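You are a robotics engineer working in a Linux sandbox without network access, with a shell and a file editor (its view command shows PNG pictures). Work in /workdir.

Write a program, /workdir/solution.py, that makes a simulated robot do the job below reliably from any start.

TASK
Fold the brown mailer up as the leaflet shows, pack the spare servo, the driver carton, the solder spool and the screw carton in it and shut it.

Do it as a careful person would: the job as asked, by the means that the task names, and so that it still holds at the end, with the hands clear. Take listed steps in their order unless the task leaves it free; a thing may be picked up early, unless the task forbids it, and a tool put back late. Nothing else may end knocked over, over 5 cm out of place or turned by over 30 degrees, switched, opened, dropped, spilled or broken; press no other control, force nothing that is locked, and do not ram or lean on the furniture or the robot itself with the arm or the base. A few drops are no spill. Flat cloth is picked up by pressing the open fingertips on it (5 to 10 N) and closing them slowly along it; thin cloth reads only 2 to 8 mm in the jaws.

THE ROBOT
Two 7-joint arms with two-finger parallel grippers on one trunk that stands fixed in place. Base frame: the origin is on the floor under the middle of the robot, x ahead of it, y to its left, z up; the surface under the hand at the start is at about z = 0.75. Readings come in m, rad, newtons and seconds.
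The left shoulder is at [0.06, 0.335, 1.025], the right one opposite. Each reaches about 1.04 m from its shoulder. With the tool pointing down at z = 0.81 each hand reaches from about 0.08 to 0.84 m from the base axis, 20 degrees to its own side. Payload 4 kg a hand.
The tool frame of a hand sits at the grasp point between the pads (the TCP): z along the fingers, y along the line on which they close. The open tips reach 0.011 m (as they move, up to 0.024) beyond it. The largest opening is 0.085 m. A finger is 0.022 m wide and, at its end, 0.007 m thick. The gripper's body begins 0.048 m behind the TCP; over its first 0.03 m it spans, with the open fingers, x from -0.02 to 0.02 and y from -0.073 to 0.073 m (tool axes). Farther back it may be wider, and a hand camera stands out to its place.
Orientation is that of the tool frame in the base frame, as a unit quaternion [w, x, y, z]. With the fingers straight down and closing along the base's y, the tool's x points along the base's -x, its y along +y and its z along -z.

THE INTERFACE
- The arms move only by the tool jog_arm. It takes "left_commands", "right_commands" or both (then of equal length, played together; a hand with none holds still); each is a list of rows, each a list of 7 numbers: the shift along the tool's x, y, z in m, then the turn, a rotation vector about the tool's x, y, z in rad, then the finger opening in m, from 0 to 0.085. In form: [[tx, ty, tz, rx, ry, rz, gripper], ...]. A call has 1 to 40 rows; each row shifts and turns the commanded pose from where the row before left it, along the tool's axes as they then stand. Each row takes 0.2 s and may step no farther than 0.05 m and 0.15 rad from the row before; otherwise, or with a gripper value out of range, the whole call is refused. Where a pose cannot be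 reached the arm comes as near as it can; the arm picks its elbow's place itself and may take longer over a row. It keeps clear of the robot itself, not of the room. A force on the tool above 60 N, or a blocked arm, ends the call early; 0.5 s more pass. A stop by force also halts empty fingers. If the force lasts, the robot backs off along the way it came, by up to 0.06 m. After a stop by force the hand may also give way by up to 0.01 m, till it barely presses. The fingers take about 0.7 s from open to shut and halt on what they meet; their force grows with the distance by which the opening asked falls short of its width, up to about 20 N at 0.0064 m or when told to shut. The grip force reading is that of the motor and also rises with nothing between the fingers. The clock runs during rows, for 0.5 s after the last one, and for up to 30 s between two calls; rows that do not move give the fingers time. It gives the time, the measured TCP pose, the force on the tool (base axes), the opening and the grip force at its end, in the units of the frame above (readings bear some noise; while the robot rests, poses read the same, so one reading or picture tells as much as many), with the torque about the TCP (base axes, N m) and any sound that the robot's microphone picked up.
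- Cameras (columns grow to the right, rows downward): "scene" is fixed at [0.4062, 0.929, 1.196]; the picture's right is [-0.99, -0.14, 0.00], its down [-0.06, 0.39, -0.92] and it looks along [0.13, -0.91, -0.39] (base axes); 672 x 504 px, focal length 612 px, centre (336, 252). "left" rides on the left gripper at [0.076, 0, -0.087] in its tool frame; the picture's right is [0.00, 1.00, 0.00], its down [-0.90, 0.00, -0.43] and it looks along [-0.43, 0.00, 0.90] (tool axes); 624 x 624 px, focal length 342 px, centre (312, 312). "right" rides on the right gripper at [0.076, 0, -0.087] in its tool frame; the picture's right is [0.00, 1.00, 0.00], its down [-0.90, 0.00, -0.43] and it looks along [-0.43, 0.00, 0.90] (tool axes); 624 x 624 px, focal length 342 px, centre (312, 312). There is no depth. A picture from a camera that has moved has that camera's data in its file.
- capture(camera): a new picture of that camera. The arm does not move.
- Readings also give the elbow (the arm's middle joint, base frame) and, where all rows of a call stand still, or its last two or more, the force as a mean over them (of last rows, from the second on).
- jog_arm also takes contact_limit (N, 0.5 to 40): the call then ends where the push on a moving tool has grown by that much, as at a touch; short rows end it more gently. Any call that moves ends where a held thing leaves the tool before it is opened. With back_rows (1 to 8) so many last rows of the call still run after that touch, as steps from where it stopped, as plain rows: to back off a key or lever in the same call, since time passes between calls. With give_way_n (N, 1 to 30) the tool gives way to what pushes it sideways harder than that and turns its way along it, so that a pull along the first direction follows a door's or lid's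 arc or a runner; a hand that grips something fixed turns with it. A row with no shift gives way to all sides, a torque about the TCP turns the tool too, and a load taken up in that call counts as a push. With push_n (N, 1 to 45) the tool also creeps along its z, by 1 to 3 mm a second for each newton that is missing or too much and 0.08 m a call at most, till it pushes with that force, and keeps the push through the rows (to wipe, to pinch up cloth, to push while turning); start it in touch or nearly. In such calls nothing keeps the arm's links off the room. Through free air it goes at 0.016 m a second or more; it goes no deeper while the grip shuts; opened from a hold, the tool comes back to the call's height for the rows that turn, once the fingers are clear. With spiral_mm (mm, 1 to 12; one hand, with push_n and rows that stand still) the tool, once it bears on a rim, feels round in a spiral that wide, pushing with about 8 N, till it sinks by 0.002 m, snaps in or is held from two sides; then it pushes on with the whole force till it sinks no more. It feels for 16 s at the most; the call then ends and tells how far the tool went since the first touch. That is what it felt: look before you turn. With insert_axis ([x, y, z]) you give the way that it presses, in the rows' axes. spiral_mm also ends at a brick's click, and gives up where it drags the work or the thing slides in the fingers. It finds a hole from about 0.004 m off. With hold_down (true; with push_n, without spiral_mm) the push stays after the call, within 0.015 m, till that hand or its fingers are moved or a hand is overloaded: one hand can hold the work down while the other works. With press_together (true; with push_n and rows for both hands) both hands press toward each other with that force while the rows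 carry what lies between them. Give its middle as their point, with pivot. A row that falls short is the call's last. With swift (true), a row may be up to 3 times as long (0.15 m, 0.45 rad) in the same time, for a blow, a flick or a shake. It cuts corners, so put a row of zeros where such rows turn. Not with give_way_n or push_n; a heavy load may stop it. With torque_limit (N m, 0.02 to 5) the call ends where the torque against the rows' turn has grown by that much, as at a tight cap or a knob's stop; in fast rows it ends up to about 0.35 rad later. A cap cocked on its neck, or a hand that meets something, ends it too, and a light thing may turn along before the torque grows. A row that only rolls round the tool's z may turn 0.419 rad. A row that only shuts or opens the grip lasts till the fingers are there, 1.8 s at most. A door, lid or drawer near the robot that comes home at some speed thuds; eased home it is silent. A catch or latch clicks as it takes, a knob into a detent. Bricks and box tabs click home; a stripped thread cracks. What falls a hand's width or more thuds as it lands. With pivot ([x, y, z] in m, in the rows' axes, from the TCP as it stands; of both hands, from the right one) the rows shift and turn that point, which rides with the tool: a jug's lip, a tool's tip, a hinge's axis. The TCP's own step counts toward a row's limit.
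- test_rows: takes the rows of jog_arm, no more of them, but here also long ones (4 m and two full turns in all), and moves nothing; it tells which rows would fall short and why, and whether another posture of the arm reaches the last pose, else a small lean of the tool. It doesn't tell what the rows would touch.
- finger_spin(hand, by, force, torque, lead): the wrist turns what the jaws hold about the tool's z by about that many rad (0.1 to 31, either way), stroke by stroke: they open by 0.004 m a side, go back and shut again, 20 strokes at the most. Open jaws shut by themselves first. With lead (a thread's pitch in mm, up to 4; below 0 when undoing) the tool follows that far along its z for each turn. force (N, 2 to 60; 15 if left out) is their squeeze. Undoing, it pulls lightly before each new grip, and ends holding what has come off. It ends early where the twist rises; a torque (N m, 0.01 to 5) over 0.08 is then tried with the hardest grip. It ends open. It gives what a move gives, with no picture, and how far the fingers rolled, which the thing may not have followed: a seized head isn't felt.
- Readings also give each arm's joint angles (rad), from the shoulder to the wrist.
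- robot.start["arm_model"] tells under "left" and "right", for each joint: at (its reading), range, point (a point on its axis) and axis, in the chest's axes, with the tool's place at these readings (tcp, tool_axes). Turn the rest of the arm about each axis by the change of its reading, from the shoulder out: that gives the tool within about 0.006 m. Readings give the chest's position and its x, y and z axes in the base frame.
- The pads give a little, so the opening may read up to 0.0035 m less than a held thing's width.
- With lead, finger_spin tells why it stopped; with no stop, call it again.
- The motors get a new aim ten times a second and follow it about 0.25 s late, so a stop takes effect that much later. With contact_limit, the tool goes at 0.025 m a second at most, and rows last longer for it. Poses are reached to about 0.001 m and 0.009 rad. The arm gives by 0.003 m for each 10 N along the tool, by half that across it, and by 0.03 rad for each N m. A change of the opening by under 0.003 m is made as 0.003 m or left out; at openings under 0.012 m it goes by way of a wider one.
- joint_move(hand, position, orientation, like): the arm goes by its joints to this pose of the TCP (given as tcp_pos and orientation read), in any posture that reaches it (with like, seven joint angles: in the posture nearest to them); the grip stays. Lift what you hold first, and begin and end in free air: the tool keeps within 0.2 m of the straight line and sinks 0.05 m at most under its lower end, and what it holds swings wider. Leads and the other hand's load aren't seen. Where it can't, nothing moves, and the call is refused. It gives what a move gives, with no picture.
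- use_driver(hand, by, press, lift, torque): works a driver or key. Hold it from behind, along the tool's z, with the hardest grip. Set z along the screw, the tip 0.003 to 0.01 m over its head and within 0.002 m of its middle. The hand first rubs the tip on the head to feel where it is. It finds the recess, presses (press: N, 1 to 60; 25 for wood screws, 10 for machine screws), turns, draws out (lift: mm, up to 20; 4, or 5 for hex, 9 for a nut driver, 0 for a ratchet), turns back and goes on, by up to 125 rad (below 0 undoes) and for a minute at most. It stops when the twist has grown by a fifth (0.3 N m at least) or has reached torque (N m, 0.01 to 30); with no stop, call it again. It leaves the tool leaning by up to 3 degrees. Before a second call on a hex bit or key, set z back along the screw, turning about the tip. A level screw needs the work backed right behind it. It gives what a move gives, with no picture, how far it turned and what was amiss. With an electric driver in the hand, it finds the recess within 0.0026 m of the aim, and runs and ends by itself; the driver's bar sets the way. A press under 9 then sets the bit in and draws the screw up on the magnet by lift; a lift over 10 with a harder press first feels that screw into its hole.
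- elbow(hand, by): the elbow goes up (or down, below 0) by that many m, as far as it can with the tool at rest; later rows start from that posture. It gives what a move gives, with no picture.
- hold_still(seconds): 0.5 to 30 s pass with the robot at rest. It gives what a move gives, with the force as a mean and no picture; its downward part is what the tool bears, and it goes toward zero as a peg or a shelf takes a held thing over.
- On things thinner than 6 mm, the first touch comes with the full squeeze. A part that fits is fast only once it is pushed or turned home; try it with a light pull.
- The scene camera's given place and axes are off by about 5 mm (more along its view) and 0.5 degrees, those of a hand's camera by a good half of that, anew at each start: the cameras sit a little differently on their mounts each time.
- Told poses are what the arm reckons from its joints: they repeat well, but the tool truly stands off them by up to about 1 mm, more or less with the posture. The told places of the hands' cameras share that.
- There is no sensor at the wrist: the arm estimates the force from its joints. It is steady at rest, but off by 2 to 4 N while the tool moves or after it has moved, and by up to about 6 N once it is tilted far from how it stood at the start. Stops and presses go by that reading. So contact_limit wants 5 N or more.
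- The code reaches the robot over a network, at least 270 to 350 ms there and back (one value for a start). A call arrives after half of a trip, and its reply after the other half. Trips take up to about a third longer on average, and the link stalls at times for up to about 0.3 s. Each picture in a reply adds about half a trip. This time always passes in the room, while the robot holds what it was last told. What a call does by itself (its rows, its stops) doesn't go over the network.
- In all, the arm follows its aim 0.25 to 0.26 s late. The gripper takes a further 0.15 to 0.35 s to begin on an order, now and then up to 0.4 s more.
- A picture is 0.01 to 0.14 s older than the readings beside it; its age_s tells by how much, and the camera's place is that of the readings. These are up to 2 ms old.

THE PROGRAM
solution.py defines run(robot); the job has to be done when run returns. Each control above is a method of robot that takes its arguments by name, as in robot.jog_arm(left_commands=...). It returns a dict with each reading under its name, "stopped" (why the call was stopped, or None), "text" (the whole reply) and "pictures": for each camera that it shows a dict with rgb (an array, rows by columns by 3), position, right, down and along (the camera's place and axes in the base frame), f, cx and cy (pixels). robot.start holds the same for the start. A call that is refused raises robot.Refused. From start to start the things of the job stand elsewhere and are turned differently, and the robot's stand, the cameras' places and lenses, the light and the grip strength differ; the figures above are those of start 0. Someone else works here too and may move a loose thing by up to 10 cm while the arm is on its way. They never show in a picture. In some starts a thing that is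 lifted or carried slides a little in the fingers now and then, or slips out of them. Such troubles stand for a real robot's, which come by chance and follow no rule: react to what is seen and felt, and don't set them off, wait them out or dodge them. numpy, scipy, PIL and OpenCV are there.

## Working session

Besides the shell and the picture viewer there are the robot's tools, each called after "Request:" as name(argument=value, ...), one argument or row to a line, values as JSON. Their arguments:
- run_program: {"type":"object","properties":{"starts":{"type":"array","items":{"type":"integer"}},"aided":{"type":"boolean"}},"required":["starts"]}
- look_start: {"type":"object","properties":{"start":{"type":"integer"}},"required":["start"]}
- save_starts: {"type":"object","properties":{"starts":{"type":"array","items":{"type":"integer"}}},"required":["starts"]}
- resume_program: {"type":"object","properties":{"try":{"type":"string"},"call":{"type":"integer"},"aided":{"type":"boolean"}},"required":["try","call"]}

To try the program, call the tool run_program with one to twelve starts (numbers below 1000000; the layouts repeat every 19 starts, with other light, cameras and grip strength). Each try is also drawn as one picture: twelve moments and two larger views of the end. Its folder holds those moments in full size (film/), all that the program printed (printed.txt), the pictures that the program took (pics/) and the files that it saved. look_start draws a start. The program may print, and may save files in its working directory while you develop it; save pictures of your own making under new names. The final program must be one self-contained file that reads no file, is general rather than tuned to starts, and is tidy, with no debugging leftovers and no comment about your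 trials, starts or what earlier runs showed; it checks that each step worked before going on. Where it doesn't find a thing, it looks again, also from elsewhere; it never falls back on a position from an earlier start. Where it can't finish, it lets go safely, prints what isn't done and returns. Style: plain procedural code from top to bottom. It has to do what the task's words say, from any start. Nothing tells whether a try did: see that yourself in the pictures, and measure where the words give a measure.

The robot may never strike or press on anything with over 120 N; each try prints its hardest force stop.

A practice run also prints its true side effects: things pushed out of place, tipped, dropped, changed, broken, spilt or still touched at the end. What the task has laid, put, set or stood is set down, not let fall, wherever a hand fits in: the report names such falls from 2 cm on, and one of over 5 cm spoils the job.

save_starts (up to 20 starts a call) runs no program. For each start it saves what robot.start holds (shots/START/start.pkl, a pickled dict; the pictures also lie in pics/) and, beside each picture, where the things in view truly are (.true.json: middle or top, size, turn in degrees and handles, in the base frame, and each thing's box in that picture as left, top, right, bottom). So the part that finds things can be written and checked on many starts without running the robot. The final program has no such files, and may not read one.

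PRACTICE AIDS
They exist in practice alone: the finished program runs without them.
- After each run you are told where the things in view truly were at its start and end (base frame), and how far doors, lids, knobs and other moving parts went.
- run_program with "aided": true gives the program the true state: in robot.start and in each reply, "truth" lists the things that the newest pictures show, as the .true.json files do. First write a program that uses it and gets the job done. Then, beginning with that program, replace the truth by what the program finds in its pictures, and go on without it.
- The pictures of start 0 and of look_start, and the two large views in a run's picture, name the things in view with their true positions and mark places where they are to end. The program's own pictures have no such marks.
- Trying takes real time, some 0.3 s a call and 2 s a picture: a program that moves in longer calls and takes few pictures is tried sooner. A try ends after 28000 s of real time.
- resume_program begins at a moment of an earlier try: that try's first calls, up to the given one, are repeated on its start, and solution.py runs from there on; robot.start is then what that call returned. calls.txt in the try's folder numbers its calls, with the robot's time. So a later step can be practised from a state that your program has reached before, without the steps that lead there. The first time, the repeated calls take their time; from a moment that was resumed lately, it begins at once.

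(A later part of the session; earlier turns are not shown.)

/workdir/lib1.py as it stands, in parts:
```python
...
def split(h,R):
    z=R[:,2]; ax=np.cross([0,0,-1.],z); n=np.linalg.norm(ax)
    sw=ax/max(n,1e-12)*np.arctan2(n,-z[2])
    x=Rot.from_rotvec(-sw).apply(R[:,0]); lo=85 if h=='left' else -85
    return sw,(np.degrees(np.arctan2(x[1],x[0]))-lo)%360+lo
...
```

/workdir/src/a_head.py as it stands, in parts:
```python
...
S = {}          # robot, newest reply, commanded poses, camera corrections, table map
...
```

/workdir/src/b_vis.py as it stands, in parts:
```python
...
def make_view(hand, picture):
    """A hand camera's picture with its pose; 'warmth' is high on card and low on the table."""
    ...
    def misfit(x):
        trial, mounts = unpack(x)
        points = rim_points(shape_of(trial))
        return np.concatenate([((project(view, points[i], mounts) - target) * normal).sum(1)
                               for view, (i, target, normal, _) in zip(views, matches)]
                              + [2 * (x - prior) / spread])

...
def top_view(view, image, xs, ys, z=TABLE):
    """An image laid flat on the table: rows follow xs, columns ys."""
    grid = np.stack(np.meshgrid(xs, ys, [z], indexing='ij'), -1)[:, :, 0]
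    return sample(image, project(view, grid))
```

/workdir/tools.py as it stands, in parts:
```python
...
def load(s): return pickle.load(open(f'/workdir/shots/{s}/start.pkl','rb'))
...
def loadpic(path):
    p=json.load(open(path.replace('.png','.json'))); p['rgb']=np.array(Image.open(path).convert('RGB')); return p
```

```bash
cd /workdir; cat ops2.py; cat e.py
```

```text
def sc(a): return np.sin(np.radians(a)),np.cos(np.radians(a))
def lean(du,dv,deg):
    s,c=sc(deg); n=np.hypot(du,dv); return (-du/n*s,-dv/n*s,-c)
def look(tag='look',cams=('scene',)):
    T=tr(tag,cams)
    if 'brown mailer' in T: truthbox(T)
    else: print('NO BOX')
    return T
def sync(h): S[h]=(*meas(h),S[h][2])
F=(0,-1,0); BK=(0,1,0)
def hands(sg): return ('left','right') if sg<0 else ('right','left')
def boxyaw(): return np.degrees(np.arctan2(S['B'][1,0],S['B'][0,0]))
def glide(x,y,yaw,f,step=14):
    o0=S['o'].copy(); a0=boxyaw(); da=(yaw-a0+180)%360-180
    k=int(max(np.hypot(x-o0[0],y-o0[1])/step,abs(da)/(step/3),1))+1; W=[]
    for t in np.linspace(0,1,k+1)[1:]:
        setbox(o0[0]+(x-o0[0])*t,o0[1]+(y-o0[1])*t,a0+da*t); W.append(f())
    return W
def turned(pose,about,axis,deg):
    c=S['o']+S['B']@np.asarray(about,float); R=rot(S['B']@np.asarray(axis,float),deg)
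    return (c+R@(pose[0]-c),R@pose[1],pose[2])
def QQ(sg):
    def Q(w,z,lam=0,g=0,v=0,ref='lead',beta=0):
        s,c=sc(lam); k,b={'lead':(g/2+7,0),'ledge':(g/2+13,6),'outer':(-g/2,0),'inner':(g/2,0),'mid':(0,0)}[ref]
        sb,cb=sc(beta)
        return P([sg*(w+k*c-b*s),v,z-k*s-b*c],F,(-sg*s*cb,sb,-c*cb),g)
    return Q
def HP(sg,z=0,g=0,back=0):
    "holder on the front wall; sg = side being worked on"
    s,c=sc(30); return P([-sg*(16+back*s),-54,8.5+z+back*c],(sg,0,0),lean(-sg,0,30),g)
def park(sg): return P([sg*170,-40,150],(-sg,0,0),lean(sg,0,30),0)
def s_hold(sg,to=None):
    h,o=hands(sg)
    move(**{o:[HP(sg,2,30,130)],h:[park(sg)]}); look()
    move(**{o:[HP(sg,2,30,70),HP(sg,2,30,8),HP(sg,2,30)]},step=20)
    move(**{o:HP(sg,2,0)},settle=4); st('pinched')
    if to: move(**{o:glide(*to,lambda:HP(sg,2,0))})
    move(**{o:HP(sg,-7)},step=4,settle=1); st('held'); tr()
def s_letgo(sg):
    h,o=hands(sg)
    move(**{o:[HP(sg,1),HP(sg,1,26),HP(sg,1,26),HP(sg,1,26),HP(sg,2,26,60),HP(sg,2,26,130)]},step=25)
def s_ears(sg):
    h,o=hands(sg); Z=lean(sg,0,55); X=(-sg,0,0)
    E=lambda w,v,z=14,g=0:P([sg*w,v,z],X,Z,g)
    def K(sv,a,r=38):
        s,c=sc(a); return E(80+r*c-6,sv*(54-r*s+8))
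    move(**{h:[E(150,-95,80),E(112,-90)]})
    move(**{h:[K(-1,a) for a in (0,20,40,55)]},step=10); st('front ear'); tr()
    move(**{h:[E(110,-50),E(150,-50),E(150,92),E(112,92)]},step=25)
    move(**{h:[K(1,a) for a in (0,20,40,55)]},step=10); st('back ear'); tr()
    move(**{h:[E(110,50),E(150,50),E(150,0,g=70)]},step=25,settle=2); tr('kinked')
    move(**{h:[E(115,0,g=70),E(90,0,g=44),E(70,0,g=44),E(50,0,g=50)]},step=8); st(); tr('50')
    S['robot'].hold_still(seconds=3)
    move(**{h:[E(120,0,g=50),E(160,0,60,g=50)]},step=15); tr('ears')
def s_side(sg,V=-8):
    h,o=hands(sg); Q=QQ(sg)
    move(**{h:[Q(215,90,40,v=V,ref='ledge')],o:[HP(sg,-3),HP(sg,0)]})
    W=[turned(HP(sg,0),[-sg*83,0,0],[0,-sg,0],a) for a in (2,4,6)]
    move(**{o:W,h:[Q(222,60,40,v=V,ref='ledge'),Q(222,40,40,v=V,ref='ledge'),Q(222,22,40,v=V,ref='ledge')]},step=20,settle=1); tr('rolled')
    move(**{h:[Q(185,22,40,v=V,ref='ledge')]},step=15)
    move(**{o:W[::-1]+[HP(sg,0),HP(sg,-4),HP(sg,-7)]}); st('down'); tr()
    C=lambda p,g=0,R=92:Q(83+R*sc(p)[1],1.5+R*sc(p)[0],40,g,V,'ledge')
    move(**{h:[C(20),C(30),C(40),C(50),C(60),C(70),C(80,15),C(90,36),C(100,36),C(110,36)]},step=10); st(); tr('up')
    O=lambda w,z,lam,g,v=15,b=15:Q(w,z,lam,g,v,'outer',b)
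    move(**{h:[O(85,48,38,36,-4,3),O(85,40,20,40,6,10),O(85,25,0,46)]},step=5); st(); tr('0deg')
    move(**{h:[O(85,13,0,38)]},step=4,settle=2); st(); tr('low')
    move(**{h:[O(85,13,0,26),O(85,14,0,18),O(83,15,0,8),O(79.5,16,0,0)]},step=2,settle=4); st(); tr('shut')
    move(**{h:[O(89,16,0,20)]},step=5,settle=4); st(); tr('open')
    move(**{h:[O(90,50,0,22,5),O(90,95,0,22,-10),Q(150,110,10,0,-20,'mid',10)]},step=20); tr('free')
def s_wing(sg,vl=57,z=100):
    h,o=hands(sg); Z=lean(sg,0,55); X=(-sg,0,0); g=46
    E=lambda w,v,g=g:P([sg*(w+6),vl+v,z],X,Z,g)
    def K(a,r=34):
        s,c=sc(a); return E(72+r*c,-r*s+g/2+7)
    move(**{h:[E(150,-40),E(150,52),E(106,52)]})
    move(**{h:[K(0),K(20),K(40)]},step=8); st(); tr('40')
    move(**{h:[K(60),K(75),K(90)]},step=8); st(); tr('90')
    move(**{h:[E(55,-3),E(38,-3)]},step=8); st(); tr('in')
    move(**{h:[E(38,-2,0)]},settle=6); st(); tr('squeezed')
    move(**{h:[E(38,-3)]*4+[E(80,-5),E(150,-10)]},step=12); tr('wing')
def s_lidback(sg,U=0):
    h,o=hands(sg); X=(-sg,0,0)
    def at(th,b,g=0,up=0):
        s,c=sc(th); sb,cb=sc(b); return P([sg*U,57+105*s-33*sb,59.5+105*c+33*cb+up],X,lean(0,-1,b),g)
    move(**{h:[P([sg*170,20,250],X,g=70),at(2,0,70,50),at(2,0,70)]})
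    move(**{h:at(2,0)},settle=5); st('flap'); tr()
    move(**{h:[at(t,b) for t,b in zip(np.linspace(10,85,9),np.linspace(3,25,9))]},step=12); st(); tr('back')
    move(**{h:[at(t,b) for t,b in zip(np.linspace(80,42,5),np.linspace(24,14,5))]},step=12)
    move(**{h:[at(42,14,50)]*4+[at(42,8,50,60)]}); tr('lid')
def jt(tag=''):
    r=S['r']; print(tag,'R elbow',r['right_elbow'],np.round(np.degrees(r['right_joint angles'])))
def tuck(h='right'):
    r=S['r']=S['robot'].elbow(hand=h,by=0.2); jt('elbow up'); print([l for l in r['text'].split('\n') if not l.startswith(('left_','right_','chest','time'))])
def s_pack():
    T=tr('items',('scene','right')); h='right'
    slots={'spare servo':(-28,23,54,20),'driver carton':(-30,-17,50,17),'solder spool':(30,23,40,18),'screw carton':(30,-17,48,17)}
    for n,(u,v,L,H) in slots.items():
        t=T[n]; c=1000*np.array(t['centre']); yaw=t['yaw']; print(n,c,yaw,t['size'])
        az=(yaw+90+10)%180-10; az=az+180 if az<10 else az
        R=frame((0,0,-1),(*sc(az)[::-1],0))
        G=lambda z,g:(np.array([c[0],c[1],z+reach(g)]),R,g)
        z0=c[2]-H/2+8
        move(right=[(np.array([380,-120,880.]),R,L+20)]); jt('mid'); tuck()
        move(right=[G(880,L+20),G(z0+30,L+20)]); jt('above'); move(right=[G(z0,L+20)],step=10,settle=1)
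        move(right=[(G(z0,L)[0],R,0)],settle=5); st('grip')
        g=1000*S['r']['right_grip_width']
        def D(u,v,z,lam=0,g1=0):
            p,R1,_=P([u,v,z],F,lean(-u,0,lam),g=g); return (p,R1,g1)
        z=3+8+L/2*sc(8)[0]+1
        move(right=[(G(850,L)[0],R,0),D(170,-20,95),D(u,-15,95),D(u,v,85,8),D(u,v,35,8)]); move(right=[D(u,v,z,8)],step=5,settle=1); st('in')
        move(right=[D(u,v,z,8,L+5)],settle=4); st('open'); move(right=[D(u*.7,v,70,8,L+5),D(u*.7,-15,110,0,L+5)])
        T2=look('placed',('right',)); t=T2.get(n)
        if t: print('   at',S['B'].T@(1000*np.array(t['centre'])-S['o']),t['yaw'],t['tilt'])
        move(right=[P([170,-30,120],F,g=L+5)])
def s_shut(sg=1,beta=18):
    h,o=hands(sg); look(); Q=QQ(-sg)
    def B(th,s,g,b=beta,U=10):
        sn,c=sc(th); sb,cb=sc(b); p=np.array([55-s*sn+1.5*c,59.5+s*c+1.5*sn])-g/2*np.array([cb,sb])
        return P([sg*U,*p],(-sg,0,0),lean(0,-1,b),g)
    def fold(th,tf,r,b=beta):
        d=lambda a:np.array([-sc(a)[0],sc(a)[1]]); n=lambda a:np.array(sc(a)[::-1])
        A=np.array([55,59.5])+105*d(th)+r*d(th+tf)+1.5*n(th+tf)
        s,g=np.linalg.solve(np.column_stack([d(th),-n(b)]),A-np.array([55,59.5])-1.5*n(th))
        print('fold',th,tf,round(s),round(g))
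        return B(th,s,min(g,85),b)
    def corner(th,b,ov,g=85):
        sn,c=sc(th); sb,cb=sc(b); p=np.array([57-105*sn,59.5+105*c])+np.array([cb,sb])*(1.5-g/2)+ov*np.array([sb,-cb])
        return P([sg*10,*p],(-sg,0,0),lean(0,-1,b),g)
    K=lambda w,z:Q(w,z,30,0,-12,'mid')
    move(**{o:[K(115,110),K(89,68)],h:[P([sg*10,60,250],(-sg,0,0),g=85),shifted0(corner(-42,-8,10),[0,25,70]),shifted0(corner(-42,-8,10),[0,25,0])]})
    move(**{o:[K(85.5,61),K(83,53)]},step=3,settle=1); st('press')
    move(**{h:[corner(t,b,ov) for t,b,ov in ((-42,-8,10),(-25,-6,13),(-10,-4,15),(5,-2,16),(20,0,15))]+[B(35,93,85,0),B(45,96,85,0),B(53,98,85,0)]},step=10); st(); tr('53',('scene',o))
    move(**{h:[B(53,98,65,0),B(53,98,48,0),B(53,98,48,0),B(53,98,48,0),B(53,98,48,6)]},step=5); st(); tr('over',('scene',o))
    move(**{h:[fold(53,60,44,15),fold(53,75,44),fold(53,90,43)]},step=3,settle=2); st(); tr('f90',('scene',o))
    move(**{h:[fold(53,102,42),fold(53,113,40)]},step=3,settle=2); st(); tr('f112',('scene',o))
    move(**{h:[fold(57,113,38),fold(61,112,36),fold(65,110,33)]},step=3,settle=2); st(); tr('65',('scene',o))
    move(**{h:[B(68,55,70,15),B(72,62,85,10),B(80,72,85,4),B(88,80,85,0),B(94,82,85,0)]},step=4,settle=2); st(); tr('home',('scene',o))
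    move(**{h:[shifted(h,[0,0,100])],o:[K(85.5,61),K(89,68),K(130,130)]}); tr('free',('scene',o))
    S['robot'].hold_still(seconds=15); tr('later',('scene',o))
def shifted0(p,d): return (p[0]+S['B']@np.asarray(d,float),p[1],p[2])
import json
LIKE={'left':[-0.66,0.26,-1.22,1.23,0.25,1.81,2.65],'right':[0.06,0.28,-0.7,1.11,0.18,1.82,2.45]}
HOME={'left':[400,250,1200.],'right':[400,-130,1200.]}
def run(robot):
    init(robot); T={t['name']:t for t in robot.start['truth']}
    def cap(h):
        r=robot.capture(camera=h); T.update({t['name']:t for t in r['truth']}); print(h,np.round(np.degrees(S['r'][h+'_joint angles'])),S['r'][h+'_elbow'])
    for h in HOME:
        S['r']=robot.joint_move(hand=h,position=[x/1000 for x in HOME[h]],orientation=[0,0,1,0],like=LIKE[h]); S[h]=(*meas(h),85)
    for h in HOME: cap(h)
    truthbox(T); c=S['o']+S['B']@[0,50,0]
    for h,o,sg in (('left','right',1),('right','left',-1)):
        move(**{o:(np.array([380,c[1]-sg*300,1150]),DOWN,85)})
        for az,z in ((180,1010),(180+sg*90,1060),(180+sg*180,1010)):
            move(**{h:(np.array([min(c[0],480),c[1],z]),rot(UP,az-180)@DOWN,85)},settle=1); cap(h)
        move(**{h:(np.array([380,c[1]+sg*300,1150]),DOWN,85)})
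    json.dump(T,open('truth.json','w'))
```

```bash
cd /workdir; cat src/a_head.py src/b_vis.py; cat tools.py model.py kin.py sheet.py pr.sh; cat v/t.py v/t2.py
```

```text
"""Fold the brown mailer, pack four spares in it and shut it.

Lengths are in mm and angles in degrees. The mailer's own frame has u along its
long side, v toward the lid and z up; it is worked on with the lid away from the robot.
"""
import re

import cv2
import numpy as np
from scipy.optimize import least_squares
from scipy.sparse import csr_matrix
from scipy.sparse.csgraph import dijkstra
from scipy.spatial.transform import Rotation

TABLE = 750.0
UP = np.array([0.0, 0.0, 1.0])
HANDS = ('left', 'right')

S = {}          # robot, newest reply, commanded poses, camera corrections, table map
BOX = {}        # the mailer: x, y, yaw and the angle of each crease


# ---------------------------------------------------------------- geometry

def sincos(deg):
    return np.sin(np.radians(deg)), np.cos(np.radians(deg))


def rot(axis, deg):
    x, y, z = np.asarray(axis, float) / np.linalg.norm(axis)
    k = np.array([[0, -z, y], [z, 0, -x], [-y, x, 0]])
    s, c = sincos(deg)
    return np.eye(3) + s * k + (1 - c) * k @ k


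def frame(z, x):
    z = np.asarray(z, float) / np.linalg.norm(z)
    x = np.asarray(x, float) - z * (z @ x)
    x /= np.linalg.norm(x)
    return np.column_stack([x, np.cross(z, x), z])


def wrap(deg):
    return (deg + 180) % 360 - 180


def box_frame(box=BOX):
    return np.array([box['x'], box['y'], TABLE]), rot(UP, box['yaw'])


# ---------------------------------------------------------------- the blank

def mirrored(points, su, sv=1):
    return np.array(points, float) * (su, sv)


def both_halves(points):
    return np.vstack([mirrored(points, 1), mirrored(points, -1)[::-1]])


def blank_panels():
    """Each panel's parent, a point on its crease, the crease's axis and the flat outline."""
    ear = [(80, 57.5), (127, 57.5), (131, 60), (131, 95), (105, 109), (80, 110)]
    wing = [(72, 115), (85, 119), (97, 127), (107, 137), (116, 151), (121.7, 166), (121.7, 194), (72, 212)]
    inner = [(148, 52), (205.6, 49), (205.6, 37), (209, 37), (209, 20), (205.6, 20)]
    panels = {
        'base': (None, None, None, both_halves([(83, -54), (83, 54)])),
        'front': ('base', (0, -54), (-1, 0),
                  both_halves([(4, -102), (10, -107), (11, -112), (81.5, -112), (81.5, -54)])),
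        'back': ('base', (0, 54), (1, 0), both_halves([(81.5, 54), (81.5, 112)])),
        'lid': ('back', (0, 112), (1, 0), both_halves([(73.5, 112), (73.5, 217)])),
        'flap': ('lid', (0, 217), (1, 0),
                 both_halves([(68, 217), (68, 249), (65.3, 259.2), (58, 266.6), (48, 269.5)])),
    }
    for side in (-1, 1):
        axis = (0, -side)
        panels['front ear', side] = ('front', (side * 80, 0), axis, mirrored(ear, side, -1))
        panels['back ear', side] = ('back', (side * 80, 0), axis, mirrored(ear, side))
        panels['outer', side] = ('base', (side * 83, 0), axis,
                                 mirrored([(83, -55.5), (141, -55.5), (141, 55.5), (83, 55.5)], side))
        panels['top', side] = (('outer', side), (side * 141, 0), axis,
                               mirrored([(141, -53), (148, -53), (148, 53), (141, 53)], side))
        panels['inner', side] = (('top', side), (side * 148, 0), axis,
                                 np.vstack([mirrored(inner, side), mirrored(inner, side, -1)[::-1]]))
        panels['wing', side] = ('lid', (side * 72, 0), axis, mirrored(wing, side))
    return panels


def along_outline(outline, pitch):
    """Points along a closed outline, and the outline's direction at each."""
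    points, ways = [], []
    for a, b in zip(outline, np.roll(outline, -1, 0)):
        length = np.linalg.norm(b - a)
        n = int(round(length / pitch))
        points += [a + (b - a) * (k + 0.5) / n for k in range(n)]
        ways += [(b - a) / length] * n
    return np.array(points), np.array(ways)


def slab(outline, z0, z1):
    """Corners, rim points and points a little farther along the rim of an upright prism."""
    points, ways = along_outline(outline, 6)
    return [np.vstack([np.c_[p, np.full(len(p), z)] for z in (z0, z1)])
            for p in (np.asarray(outline, float), points, points + ways)]


PANELS = blank_panels()
SLABS = {name: slab(panel[3], 0, 3) for name, panel in PANELS.items()}


def mailer_shape(box):
    """The slabs of all panels in the base frame."""
    origin, axes = box_frame(box)
    placed = {'base': (axes, origin)}
    for name, (parent, point, axis, _) in list(PANELS.items())[1:]:
        R, t = placed[parent]
        p, turn = np.array([*point, 1.5]), rot((*axis, 0), box.get(name, 0))
        placed[name] = (R @ turn, t + R @ (p - turn @ p))
    return [[part @ R.T + t for part in SLABS[name]] for name, (R, t) in placed.items()]


# ---------------------------------------------------------------- seeing

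def make_view(hand, picture):
    """A hand camera's picture with its pose; 'warmth' is high on card and low on the table."""
    rgb = cv2.GaussianBlur(picture['rgb'].astype(np.float32), (0, 0), 0.7)
    return {'hand': hand, 'rgb': rgb, 'warmth': np.log(rgb[..., 0] + 4) - np.log(rgb[..., 2] + 4),
            'place': 1000 * np.array(picture['position']),
            'axes': np.column_stack([picture['right'], picture['down'], picture['along']]),
            'f': picture['f'], 'centre': np.array([picture['cx'], picture['cy']]) - 0.5}


def mark_card(view):
    """Adds how much each pixel looks like card, and where a black gripper hides the scene."""
    view['card'] = np.clip((view['warmth'] - S['table warmth'][view['hand']] - 0.03) / 0.24, 0, 1)
    view['hidden'] = ((view['rgb'].max(2) < 62) & (view['card'] < 0.9)).astype(np.float32)
    return view


def camera_pose(view, mounts=None):
    mount = (mounts or S['mounts'])[view['hand']]
    return (view['place'] + view['axes'] @ mount[:3],
            view['axes'] @ Rotation.from_rotvec(mount[3:6], degrees=True).as_matrix())


def project(view, points, mounts=None):
    place, axes = camera_pose(view, mounts)
    local = (points - place) @ axes
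    return view['centre'] + view['f'] * local[..., :2] / np.maximum(local[..., 2:], 20)


def sample(image, pixels, outside=0):
    flat = pixels.reshape(-1, pixels.shape[-2], 2).astype(np.float32)
    values = cv2.remap(image, flat, None, cv2.INTER_LINEAR, borderValue=(outside,) * 3)
    return values.reshape(pixels.shape[:-1] + image.shape[2:])


def silhouette(view, shape, scale=1):
    mask = np.zeros([scale * n for n in view['warmth'].shape], np.uint8)
    for corners, _, _ in shape:
        pixels = np.int32(np.round(((project(view, corners) + 0.5) * scale - 0.5) * 8))
        low, high = np.split(pixels, 2)
        sides = np.stack([low, np.roll(low, 1, 0), np.roll(high, 1, 0), high], 1)
        for face in (low, high, *sides):
            cv2.fillPoly(mask, [face], 1, shift=3)
    return mask


def rim_points(shape):
    return np.vstack([part[1] for part in shape])


def contour(view, shape):
    """The rim points that lie on the silhouette: their indices, pixels and outward normals."""
    pixels = project(view, rim_points(shape))
    way = project(view, np.vstack([part[2] for part in shape])) - pixels
    normal = way[:, ::-1] * (1, -1) / (np.linalg.norm(way, axis=1, keepdims=True) + 1e-9)
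    mask = silhouette(view, shape, 2)

    def clear(sign):
        probe = pixels[:, None] + sign * normal[:, None] * np.array([0.9, 2.5, 5])[:, None]
        return sample(mask, 2 * probe + 0.5, outside=1).max(1) == 0

    ahead, behind = clear(1), clear(-1)
    index = np.flatnonzero(ahead != behind)
    return index, pixels[index], normal[index] * np.where(ahead[index], 1, -1)[:, None]


def edge_matches(view, shape, reach, image):
    """Where the picture's edges cross the contour's normals, and which contour points are in sight."""
    index, pixels, normal = contour(view, shape)
    if len(index) == 0:
        return index, pixels, normal, index
    steps = np.arange(-reach - 2.5, reach + 2.6, 0.5)
    probe = pixels[:, None] + normal[:, None] * steps[:, None]
    across = normal[:, None, ::-1] * (1.2, -1.2)
    profile = sum(sample(view[image], probe + k * across) for k in (-1, 0, 1)) / 3
    kernel = np.array([1, 1, 1, 1, 1, 0, -1, -1, -1, -1, -1]) / 5
    fall = np.lib.stride_tricks.sliding_window_view(profile, 11, 1) @ kernel
    best = np.clip(fall.argmax(1), 1, fall.shape[1] - 2)
    a, b, c = (fall[np.arange(len(best)), best + k] for k in (-1, 0, 1))
    offset = steps[best + 5] + 0.25 * np.clip((a - c) / np.minimum(a - 2 * b + c, -1e-6), -2, 2)
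    target = pixels + normal * offset[:, None]
    beside = target[:, None] + normal[:, None] * np.array([-3, 3])[:, None]
    in_sight = sample(view['hidden'], beside, outside=1).max(1) < 0.5
    found = in_sight & (b > 0.4) & (b >= np.maximum(a, c))
    return index[found], target[found], normal[found], index[in_sight]


def refine(views, state, free, shape_of=mailer_shape, image='card', reaches=(9, 4, 2.5), calibrate=False):
    """Fits the free entries of a state (name: expected spread) to the edges in the views.

    With calibrate, the cameras' mounts are fitted too. Returns the share of the contour that fits.
    """
    names = list(free)
    prior = np.r_[[state[n] for n in names], np.zeros(14 * calibrate)]
    spread = np.r_[[free[n] for n in names], [3, 3, 3, 0.4, 0.4, 0.4, 1] * 2 * calibrate]
    x = np.r_[prior[:len(names)], *[S['mounts'][h] for h in HANDS if calibrate]]

    def unpack(x):
        mounts = dict(zip(HANDS, x[-14:].reshape(2, 7))) if calibrate else S['mounts']
        return {**state, **dict(zip(names, x))}, mounts

    def misfit(x):
        trial, mounts = unpack(x)
        points = rim_points(shape_of(trial))
        return np.concatenate([((project(view, points[i], mounts) - target) * normal).sum(1)
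                               for view, (i, target, normal, _) in zip(views, matches)]
                              + [2 * (x - prior) / spread])

    for reach in reaches:
        shape = shape_of(state)
        matches = [edge_matches(view, shape, reach, image) for view in views]
        x = least_squares(misfit, x, loss='cauchy', f_scale=reach / 3, x_scale=spread,
                          diff_step=None, max_nfev=12).x
        fitted, S['mounts'] = unpack(x)
        state.update(fitted)
    S['dbg'] = misfit(x)[:-len(x)], matches
    return (np.abs(misfit(x)[:-len(x)]) < 1.5).sum() / max(30, sum(len(m[3]) for m in matches))


def search(views, box, span, turn, pitch=6):
    """Moves the mailer to where, within a span and a turn, its contour parts card from table best."""
    shape = mailer_shape(box)
    origin = box_frame(box)[0]
    steps = np.arange(-span, span + 1, pitch)
    shifts = np.stack(np.meshgrid(steps, steps, [0]), -1).reshape(-1, 1, 3)
    turns = np.arange(-turn, turn + 1, 3)
    score = np.zeros((len(turns), len(shifts)))
    for view in views:
        index, _, normal = contour(view, shape)
        every = max(1, len(index) // 80)
        points, normal = rim_points(shape)[index[::every]], normal[::every]
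        place, axes = camera_pose(view)
        outward = 7 * normal @ axes[:, :2].T
        card = np.where(view['hidden'] > 0, 0, view['card'] - 0.5).astype(np.float32)
        for k, angle in enumerate(turns if len(index) else ()):
            for sign in (-1, 1):
                moved = (points + sign * outward - origin) @ rot(UP, angle).T + origin + shifts
                score[k] -= sign * sample(card, project(view, moved)).sum(1)
    k, n = np.unravel_index(score.argmax(), score.shape)
    box.update(x=box['x'] + shifts[n, 0, 0], y=box['y'] + shifts[n, 0, 1], yaw=wrap(box['yaw'] + turns[k]))


def top_view(view, image, xs, ys, z=TABLE):
    """An image laid flat on the table: rows follow xs, columns ys."""
    grid = np.stack(np.meshgrid(xs, ys, [z], indexing='ij'), -1)[:, :, 0]
    return sample(image, project(view, grid))

import pickle,json,numpy as np,cv2
from PIL import Image
def load(s): return pickle.load(open(f'/workdir/shots/{s}/start.pkl','rb'))
def truth(s):
    T={}
    for c in ['scene','left','right']:
        for t in json.load(open(f'/workdir/shots/{s}/pics/000_{c}.true.json'))['things']: T[t['name']]=t
    return T
def proj(p,P):
    d=np.asarray(P,float)-np.asarray(p['position'])
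    z=d@np.asarray(p['along'])
    return np.stack([p['cx']+p['f']*(d@np.asarray(p['right']))/z,p['cy']+p['f']*(d@np.asarray(p['down']))/z],-1)
def rect(p,o,ex,ey,xs,ys):
    X,Y=np.meshgrid(xs,ys)
    P=np.asarray(o)+X[...,None]*np.asarray(ex)+Y[...,None]*np.asarray(ey)
    uv=proj(p,P).astype(np.float32)-0.5
    return cv2.remap(p['rgb'],uv[...,0],uv[...,1],cv2.INTER_CUBIC)
def loadpic(path):
    p=json.load(open(path.replace('.png','.json'))); p['rgb']=np.array(Image.open(path).convert('RGB')); return p
import numpy as np
from scipy.spatial import cKDTree
def box(c,h,R=np.eye(3)): return (np.array(c,float),np.array(h,float),R)
def link(a,b,t,w):
    a=np.array([0,*a]);b=np.array([0,*b]);d=b-a;L=np.linalg.norm(d);d/=L
    return box((a+b)/2,[w,t,L/2+t*0.6],np.column_stack([[1,0,0],np.cross(d,[1,0,0]),d]))
def hand(g):
    "boxes in the tool frame (mm)"
    B={}; T=138.4
    y=g/2-5.5; z=np.sqrt(57.5**2-y*y); a=np.arctan2(37,44)-np.arctan2(y,z)
    for s in (1,-1):
        j=np.array([13.2+y,60.9+z-T]); m=lambda p:(s*p[0],p[1])
        B[f'pad{s}']=box([0,s*(g/2+3.5),j[1]+25.7],[11,3.5,18.75])
        B[f'back{s}']=box([0,s*(g/2+10),j[1]+19],[10,3,19.5])
        B[f'spring{s}']=link(m((13.2,60.9-T)),m(j),6,19)
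        o=j+[18,-6.5]; c=np.array([30.6+31.5*np.cos(a)+3.76*np.sin(a),54.9+31.5*np.sin(a)-3.76*np.cos(a)-T])
        B[f'foll{s}']=link(m(j),m(o),6.5,13)
        B[f'coupler{s}']=link(m(o),m(c),6.5,13.5)
        B[f'driver{s}']=link(m((30.6,54.9-T)),m(c),6.5,8)
    B['palm']=box([0,0,57-T],[21,40,17])
    for k in range(3):
        t=np.radians(30*k); R=np.array([[np.cos(t),-np.sin(t),0],[np.sin(t),np.cos(t),0],[0,0,1]])
        B[f'body{k}']=box([0,0,-65-T],[38,10,105],R); R=R@np.array([[0,-1,0],[1,0,0],[0,0,1]]); B[f'body{k+3}']=box([0,0,-65-T],[38,10,105],R)
    B['block']=box([-45,0,-102],[12,18,19])
    t=np.radians(-25.5); B['cam']=box([76+5,0,-87-11],[14,18,13],np.array([[np.cos(t),0,np.sin(t)],[0,1,0],[-np.sin(t),0,np.cos(t)]]))
    B['mount']=box([56,0,-150],[22,46,14]); B['bracket']=box([58,0,-122],[22,10,14])
    return B
def world(pose):
    p,R,g=pose; return {k:(p+R@c,h,R@r) for k,(c,h,r) in hand(g).items()}
def surf(b,step=3):
    c,h,R=b; P=[]
    for i in range(3):
        j,k=(i+1)%3,(i+2)%3
        u,v=np.meshgrid(np.linspace(-h[j],h[j],int(2*h[j]/step)+2),np.linspace(-h[k],h[k],int(2*h[k]/step)+2))
        for s in (1,-1):
            q=np.zeros((u.size,3)); q[:,i]=s*h[i]; q[:,j]=u.ravel(); q[:,k]=v.ravel(); P.append(q)
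    return np.vstack(P)@R.T+c
def sdf(b,P):
    c,h,R=b; q=np.abs((P-c)@R)-h
def gap(A,pts,skip=()):
    "A: boxes; pts: name->points. smallest distances"
    out=[]
    for n,P in pts.items():
        best=min((sdf(b,P).min(),k) for k,b in A.items() if not k.startswith(tuple(skip)) or not skip)
        out.append((round(float(best[0]),1),best[1],n))
    return sorted(out)
def handgap(a,b): return gap(world(a),{k:surf(v,4) for k,v in world(b).items()})[:3]
def draw(im,cam,pose,col=(0,255,0),k=1):
    import cv2
    for c,h,R in world(pose).values():
        V=np.array([[x,y,z] for x in(-1,1) for y in(-1,1) for z in(-1,1)])*h@R.T+c
        d=V/1000-cam['position']; Z=d@cam['along']; U=np.c_[cam['cx']+cam['f']*(d@cam['right'])/Z,cam['cy']+cam['f']*(d@cam['down'])/Z]*k
        for i in range(8):
            for b in (1,2,4):
                if not i&b: cv2.line(im,tuple(map(int,U[i])),tuple(map(int,U[i|b])),col,1,cv2.LINE_AA)

from scipy.spatial.transform import Rotation as Rot
import cv2
def mir(P,su,sv): return [(su*u,sv*v) for u,v in P]
def panels():
    "name: (parent, hinge point, hinge axis, outline)"
    Q={'base':(None,None,None,[(-83,-54),(83,-54),(83,54),(-83,54)])}
    wall=[(-81.5,54),(81.5,54),(81.5,112),(-81.5,112)]
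    ear=[(80,57.5),(127,57.5),(131,60),(131,95),(105,109),(80,110)]
    Q['FW']=('base',(0,-54),(-1,0),mir(wall,1,-1)); Q['BW']=('base',(0,54),(1,0),wall)
    Q['LID']=('BW',(0,112),(1,0),[(-73.5,112),(73.5,112),(73.5,217),(-73.5,217)])
    Q['TF']=('LID',(0,217),(1,0),[(-68,217),(68,217),(68,252),(62,266),(48,272),(-48,272),(-62,266),(-68,252)])
    for n,s in (('L',-1),('R',1)):
        Q[n+'FE']=('FW',(s*80,0),(0,-s),mir(ear,s,-1)); Q[n+'BE']=('BW',(s*80,0),(0,-s),mir(ear,s,1))
        Q[n+'OW']=('base',(s*83,0),(0,-s),mir([(83,-55.5),(141,-55.5),(141,55.5),(83,55.5)],s,1))
        Q[n+'WT']=(n+'OW',(s*141,0),(0,-s),mir([(141,-51),(148,-51),(148,51),(141,51)],s,1))
        Q[n+'IW']=(n+'WT',(s*148,0),(0,-s),mir([(148,-51),(206,-49),(206,49),(148,51)],s,1))
        Q[n+'LW']=('LID',(s*72,0),(0,-s),mir([(72,116),(95,127),(105,137),(122,163),(122,195),(72,212)],s,1))
    return Q
PAN=panels()
def place(A):
    T={'base':(np.eye(3),np.zeros(3))}
    def get(n):
        if n not in T:
            par,p,ax,_=PAN[n]; R0,t0=get(par); p=np.array([*p,1.5]); R=Rot.from_rotvec(np.array([*ax,0])*np.radians(A.get(n,0))).as_matrix()
            T[n]=(R0@R,t0+R0@(p-R@p))
        return T[n]
    for n in PAN: get(n)
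    return T
def cloud(A,step=3):
    T=place(A); out={}
    for n,(_,_,_,O) in PAN.items():
        O=np.array(O,float); lo,hi=O.min(0),O.max(0)
        G=np.stack(np.meshgrid(np.arange(lo[0],hi[0],step),np.arange(lo[1],hi[1],step)),-1).reshape(-1,2); G=G[[cv2.pointPolygonTest(O.astype(np.float32),(float(a),float(b)),False)>=0 for a,b in G]]
        E=np.vstack([np.linspace(a,b,int(np.linalg.norm(b-a)/2)+2) for a,b in zip(O,np.roll(O,-1,0))])
        G=np.vstack([G,E]); G=np.vstack([np.c_[G,np.full(len(G),z)] for z in (0,3)])
        out[n]=G@T[n][0].T+T[n][1]
    return out
import numpy as np, pickle
from scipy.spatial.transform import Rotation as Rot
from scipy.optimize import least_squares
AM=pickle.load(open('/workdir/shots/16/start.pkl','rb'))['arm_model']
def fk(h,q):
    m=AM[h]; R=np.eye(3); t=np.zeros(3); pts=[]
    for a,p,q0,qi in zip(m['axis'],m['point'],m['at'],q):
        p=np.array(p); pts.append(R@p+t); r=Rot.from_rotvec(np.array(a)/np.linalg.norm(a)*(qi-q0)).as_matrix()
        t=t+R@(p-r@p); R=R@r
    return 1000*(R@m['tcp']+t+[0,0,1.025]),R@np.array(m['tool_axes']).T,1000*(np.array(pts)+[0,0,1.025])
def ik(h,p,R,q0,ey=None):
    lo,hi=np.array(AM[h]['range']).T
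    def f(q):
        a,b,J=fk(h,q); return np.r_[a-p,300*Rot.from_matrix(b@R.T).as_rotvec(),0.3*(q-q0),0 if ey is None else 0.1*(J[3,1]-ey)]
    r=least_squares(f,np.clip(q0,lo+1e-3,hi-1e-3),bounds=(lo,hi)); return r.x,np.linalg.norm(r.fun[:6])
if __name__=='__main__':
    np.set_printoptions(suppress=True,precision=2)
    D=np.diag([-1.,1,-1])
    for h,p,ey in (('left',[400,250,1200],400),('right',[400,-130,1200],-330)):
        q,e=ik(h,np.array(p),D,np.array(AM[h]['at']),ey); print(h,q,np.degrees(q),e,fk(h,q)[2][3])
import sys,glob
from PIL import Image
run,cam,n=sys.argv[1],sys.argv[2],int(sys.argv[3]); box=tuple(map(int,sys.argv[4].split(','))) if len(sys.argv)>4 else None
fs=sorted(glob.glob(f'runs/{run}_*/pics/*_{cam}.png'))[-n:]
ims=[Image.open(f).convert('RGB') for f in fs]; ims=[m.crop(box) if box else m for m in ims]
w,h=ims[0].size; c=min(4,len(ims)); W=Image.new('RGB',(w*c,h*((len(ims)+c-1)//c)))
for i,m in enumerate(ims): W.paste(m,(w*(i%c),h*(i//c)))
W.save('v/a.png')
#!/bin/bash
f=$(ls -d runs/$1_* | head -1)
sed 's/ tilt 0//; s/LFE=90 LIW=99//; s/LOW=90 LWT=80//; s/RIW=1 //; s/LLW=1 //; s/LID=0 //' $f/printed.txt
import sys,time; sys.path.insert(0,'/workdir')
from tools import loadpic
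import glob,json,pickle
exec(open('src/a_head.py').read()); exec(open('src/b_vis.py').read())
np.set_printoptions(suppress=True,precision=2,linewidth=200)
out={}
for s in (0,5,7,10,13,14):
    t0=time.time()
    b=json.load(open(f'runs/041_start{s}/truth.json'))['brown mailer']
    fs=sorted(glob.glob(f'runs/041_start{s}/pics/*.png'))[3:]
    V=[make_view(f.split('_')[-1][:-4],loadpic(f)) for f in fs]
    S['mounts']={h:np.zeros(7) for h in HANDS}; S['table warmth']={}
    xs,ys=np.arange(300,620,4.),np.arange(-300,440,4.)
    for v in V[:2]: S['table warmth'][v['hand']]=np.percentile(top_view(v,v['warmth'],xs,ys),35)
    for v in V: mark_card(v)
    xs,ys=np.arange(160,720,4.),np.arange(-300,560,4.)
    m=cv2.morphologyEx(np.uint8(top_view(V[0],V[0]['card'],xs,ys)>.5),cv2.MORPH_OPEN,np.ones((5,5)))
    n,l,st,cen=cv2.connectedComponentsWithStats(m); k=1+st[1:,4].argmax()
    box=dict(x=160+4*cen[k,1],y=-300+4*cen[k,0],yaw=0)
    search(V[:2],box,80,180); t1=time.time()
    q0=refine(V[:2],box,dict(x=20,y=20,yaw=10)); b0=dict(box)
    q=refine(V,box,dict(x=20,y=20,yaw=10),calibrate=True,reaches=(12,5,2.5,2.5))
    e=lambda b1:np.array([b1['x']-1000*b['centre'][0],b1['y']-1000*b['centre'][1],wrap(b1['yaw']-b['yaw'])])
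    print(s,e(b0),round(q0,2),e(box),round(q,2),S['mounts']['left'],S['mounts']['right'],'rms',np.median(np.abs(S['dbg'][0])).round(2),'mean',np.median(S['dbg'][0]).round(2),round(t1-t0,1),round(time.time()-t1,1))
    out[s]=(S['dbg'],box,dict(S['mounts']))
pickle.dump(out,open('v/cal.pkl','wb'))
flat=rim_points(mailer_shape(dict(x=0,y=0,yaw=0)))
from collections import defaultdict
D=defaultdict(list)
for s,((r,ms),box,mo) in out.items():
    k=0
    for j,(i,t,n,_) in enumerate(ms):
        rr=r[k:k+len(i)]; k+=len(i)
        if j<2: continue
        for a,b in zip(i,rr): D[(round(abs(flat[a,0])),round(flat[a,1]) if flat[a,1]>0 or abs(flat[a,1])>100 or 1 else 0)].append(-b)
W=np.full((1300,800,3),255,np.uint8)
for (u,v),r in D.items():
    if len(r)<8: continue
    m=np.median(r); p=(int(u*3+20),int((285-v)*3.2))
    cv2.circle(W,p,2,(0,0,0),-1)
    if (u+v)%2==0 or abs(m)>.7: cv2.putText(W,f'{m:.1f}',(p[0]+4,p[1]+(4 if (u//6)%2 else 16)),0,.42,(200,0,0) if m>0 else (0,0,200),1)
from PIL import Image; Image.fromarray(W).save('v/a.png')
import sys,time; sys.path.insert(0,'/workdir')
from tools import loadpic
import glob,json,pickle
exec(open('src/a_head.py').read()); exec(open('src/b_vis.py').read())
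np.set_printoptions(suppress=True,precision=2,linewidth=200)
out={}
for s in (0,5,7,10,13,14):
    t0=time.time()
    b=json.load(open(f'runs/041_start{s}/truth.json'))['brown mailer']
    fs=sorted(glob.glob(f'runs/041_start{s}/pics/*.png'))[3:]
    V=[make_view(f.split('_')[-1][:-4],loadpic(f)) for f in fs]
    S['mounts']={h:np.zeros(7) for h in HANDS}; S['table warmth']={}
    xs,ys=np.arange(300,620,4.),np.arange(-300,440,4.)
    for v in V[:2]: S['table warmth'][v['hand']]=np.percentile(top_view(v,v['warmth'],xs,ys),35)
    for v in V: mark_card(v)
    xs,ys=np.arange(160,720,4.),np.arange(-300,560,4.)
    m=cv2.morphologyEx(np.uint8(top_view(V[0],V[0]['card'],xs,ys)>.5),cv2.MORPH_OPEN,np.ones((5,5)))
    n,l,st,cen=cv2.connectedComponentsWithStats(m); k=1+st[1:,4].argmax()
    box=dict(x=160+4*cen[k,1],y=-300+4*cen[k,0],yaw=0)
    search(V[:2],box,80,180); t1=time.time()
    q0=refine(V[:2],box,dict(x=20,y=20,yaw=10)); b0=dict(box)
    def sh(b):
        o=box_frame(b)[0]; return [[(p-o)*[b['k'],b['k'],1]+o+[0,0,b['z']] for p in part] for part in mailer_shape(b)]
    box.update(k=1,z=0)
    q=refine(V,box,dict(x=20,y=20,yaw=10,k=.05,z=float(sys.argv[1])),shape_of=sh,calibrate=True,reaches=(12,5,2.5,2.5)); print('k',round(box['k'],4),'z',round(box['z'],2),end=' ')
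    e=lambda b1:np.array([b1['x']-1000*b['centre'][0],b1['y']-1000*b['centre'][1],wrap(b1['yaw']-b['yaw'])])
    print(s,e(b0),round(q0,2),e(box),round(q,2),S['mounts']['left'],S['mounts']['right'],'rms',np.median(np.abs(S['dbg'][0])).round(2),'mean',np.median(S['dbg'][0]).round(2),round(t1-t0,1),round(time.time()-t1,1))
    out[s]=(S['dbg'],box,dict(S['mounts']))
```

View /workdir/start0/pics/000_scene.png

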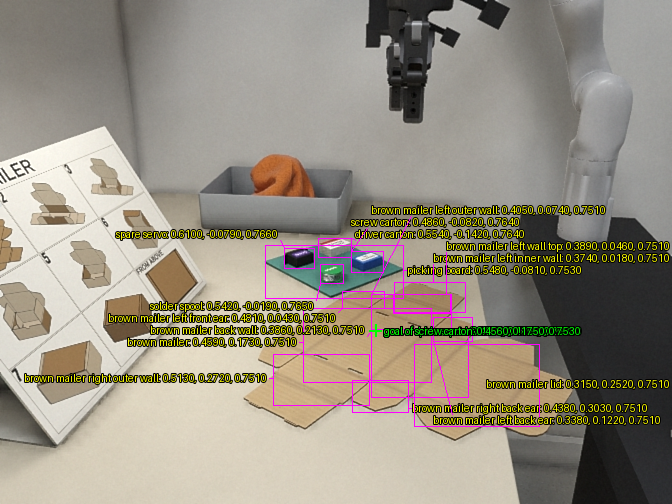

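```bash
cd /workdir; ls runs runs/041_start0 runs/041_start0/pics; cat > v/sv.py <<'E'
import sys; sys.path.insert(0,'/workdir')
from tools import *
import glob
rows=[]
for s in (0,7,13):
    fs=sorted(glob.glob(f'runs/041_start{s}/pics/*.png'))[3:5]
    rows.append(np.vstack([loadpic(f)['rgb'] for f in fs]))
Image.fromarray(np.hstack(rows)).save('v/a.png')
E
python3 v/sv.py
```

```text
runs:
002_start16
003_start16
004_start16
005_start16
006_start16
007_start16
008_start16
009_start16
010_start16
011_start16
012_start16
013_start16
014_start16
015_start16
016_start16
017_start16
018_start16
019_start16
020_start16
021_start16
022_start16
023_start16
024_start16
025_start16
026_start16
027_start16
028_start16
029_start16
030_start16
031_start16
032_start16
033_start16
034_start16
035_start16
036_start16
037_start16
038_start16
039_start16
040_start16
041_start0
041_start10
041_start13
041_start14
041_start5
041_start7

runs/041_start0:
calls.txt
film
film.png
pics
printed.txt
solution.py
truth.json

runs/041_start0/pics:
000_left.json
000_left.png
000_right.json
000_right.png
000_scene.json
000_scene.png
004_left.json
004_left.png
005_right.json
005_right.png
008_left.json
008_left.png
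011_left.json
011_left.png
013_left.json
013_left.png
018_right.json
018_right.png
021_right.json
021_right.png
023_right.json
023_right.png
```

View /workdir/v/a.png

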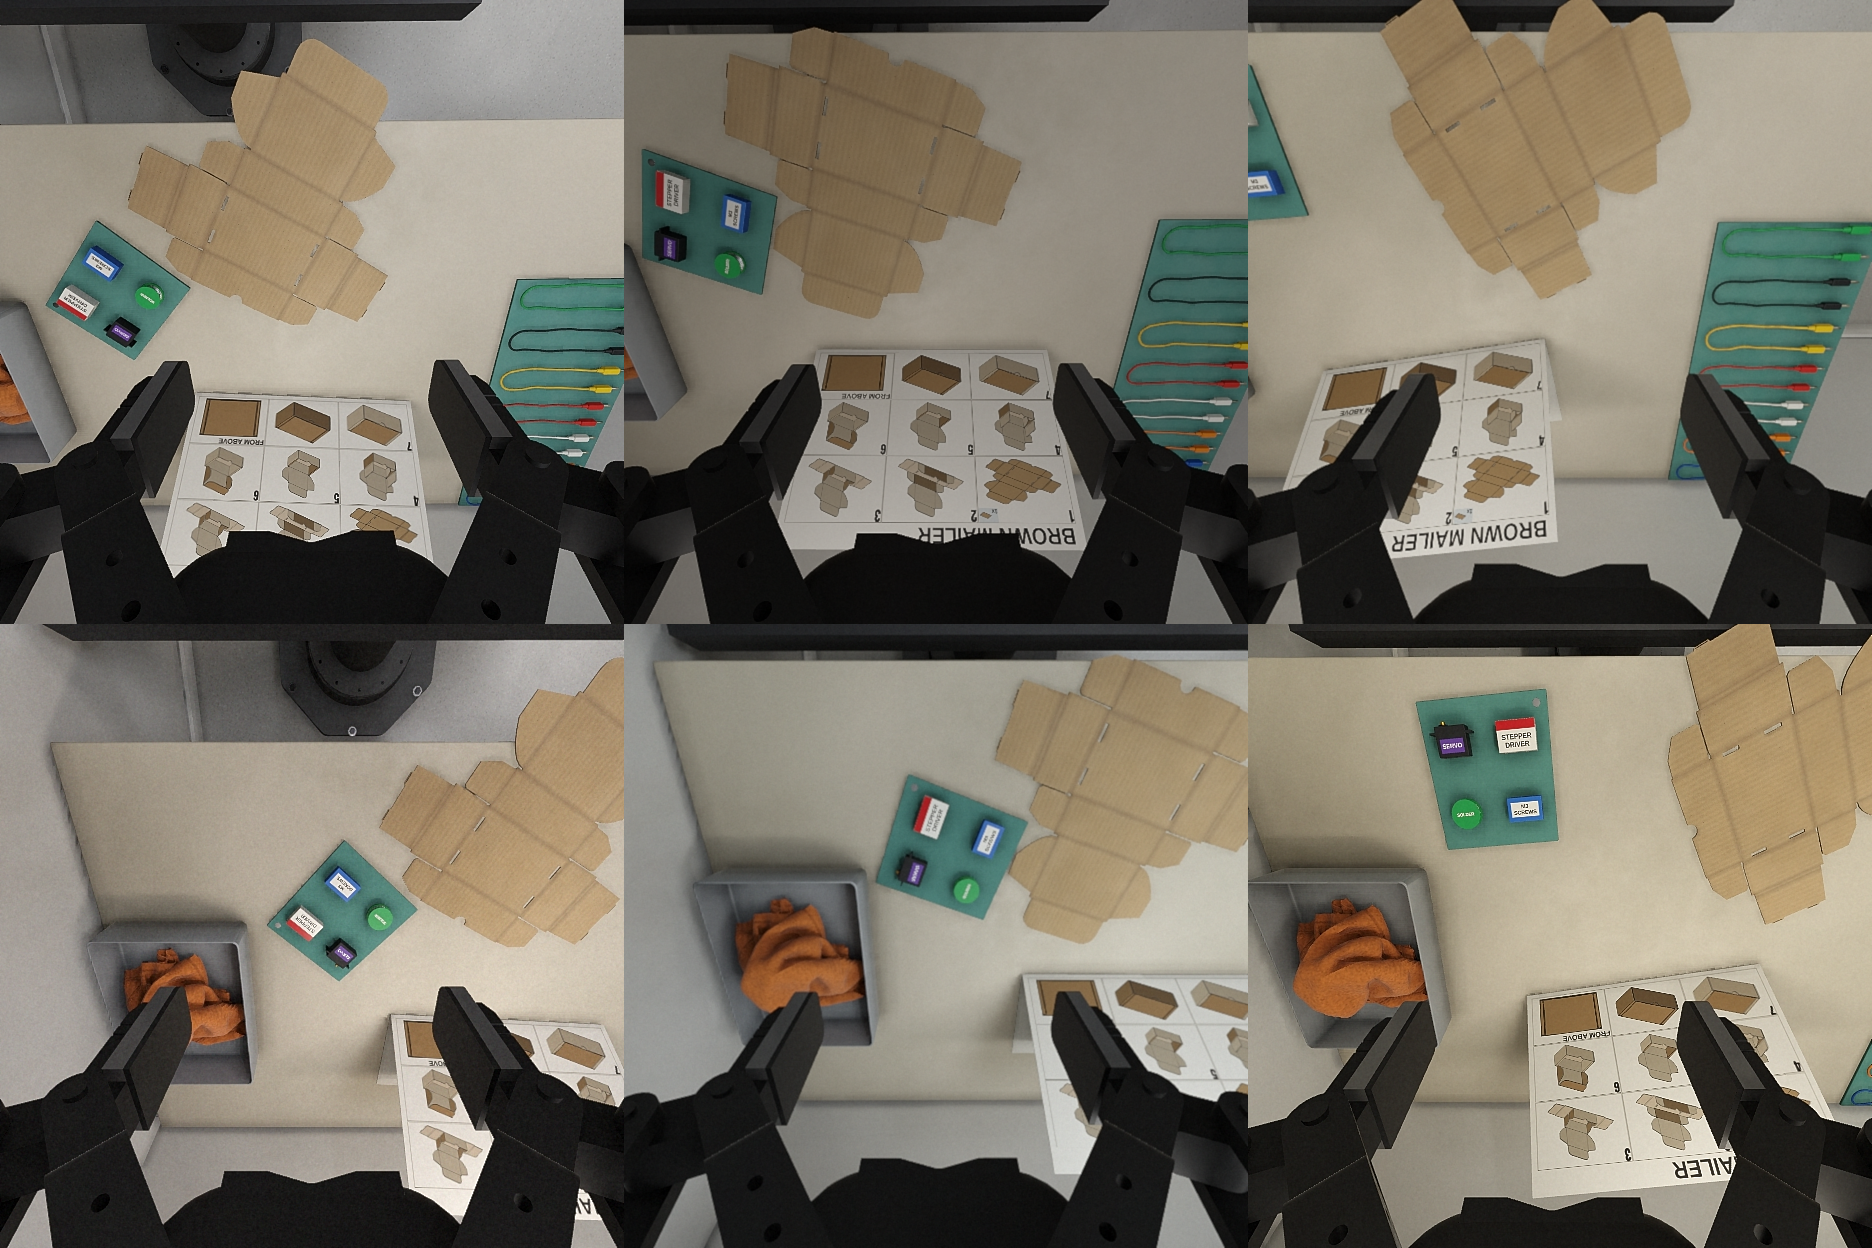

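```bash
cd /workdir; python3 - <<'E'
import re
p='src/b_vis.py'; s=open(p).read()
s=s.replace("np.zeros(14 * calibrate)","np.zeros(12 * calibrate)").replace("[3, 3, 3, 0.4, 0.4, 0.4, 1] * 2","[3, 3, 3, 0.4, 0.4, 0.4] * 2").replace("x[-14:].reshape(2, 7)","x[-12:].reshape(2, 6)").replace("mount[3:6]","mount[3:]")
s=s.replace("    S['dbg'] = misfit(x)[:-len(x)], matches\n","").replace("x_scale=spread,\n                          diff_step=None, max_nfev=12)","x_scale=spread, max_nfev=12)")
open(p,'w').write(s)
E
cat > v/m.py <<'E'
import sys,time; sys.path.insert(0,'/workdir')
from tools import loadpic
import glob,json,pickle
from PIL import Image
exec(open('src/a_head.py').read()); exec(open('src/b_vis.py').read())
cal=pickle.load(open('v/cal.pkl','rb'))
xs,ys=np.arange(140,800,4.),np.arange(-400,640,4.)
rows=[]
for s in (0,5,7,10,13,14):
    fs=sorted(glob.glob(f'runs/041_start{s}/pics/*.png'))[3:]
    V=[make_view(f.split('_')[-1][:-4],loadpic(f)) for f in fs]
    S['mounts']={h:m[:6] for h,m in cal[s][2].items()}; S['table warmth']={}
    for v in V[:2]: S['table warmth'][v['hand']]=np.percentile(top_view(v,v['warmth'],np.arange(300,620,4.),np.arange(-300,440,4.)),35)
    r=[]
    for v in V[:2]:
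        w=cv2.GaussianBlur(v['warmth'],(0,0),1.5)-S['table warmth'][v['hand']]
        L=cv2.GaussianBlur(np.log(v['rgb']+8),(0,0),1.0)
        g=np.sqrt(cv2.Sobel(L,-1,1,0)**2+cv2.Sobel(L,-1,0,1)**2).max(2)/8
        r+=[np.repeat(np.clip(128+top_view(v,w,xs,ys)*700,0,255)[...,None],3,2),np.repeat(np.clip(top_view(v,g,xs,ys)*8000,0,255)[...,None],3,2)]
    rows.append(np.hstack([top_view(V[0],V[0]['rgb'],xs,ys)]+r))
Image.fromarray(np.vstack(rows).astype(np.uint8)).save('v/a.png')
E
python3 v/m.py
```

```text
(no output)
```

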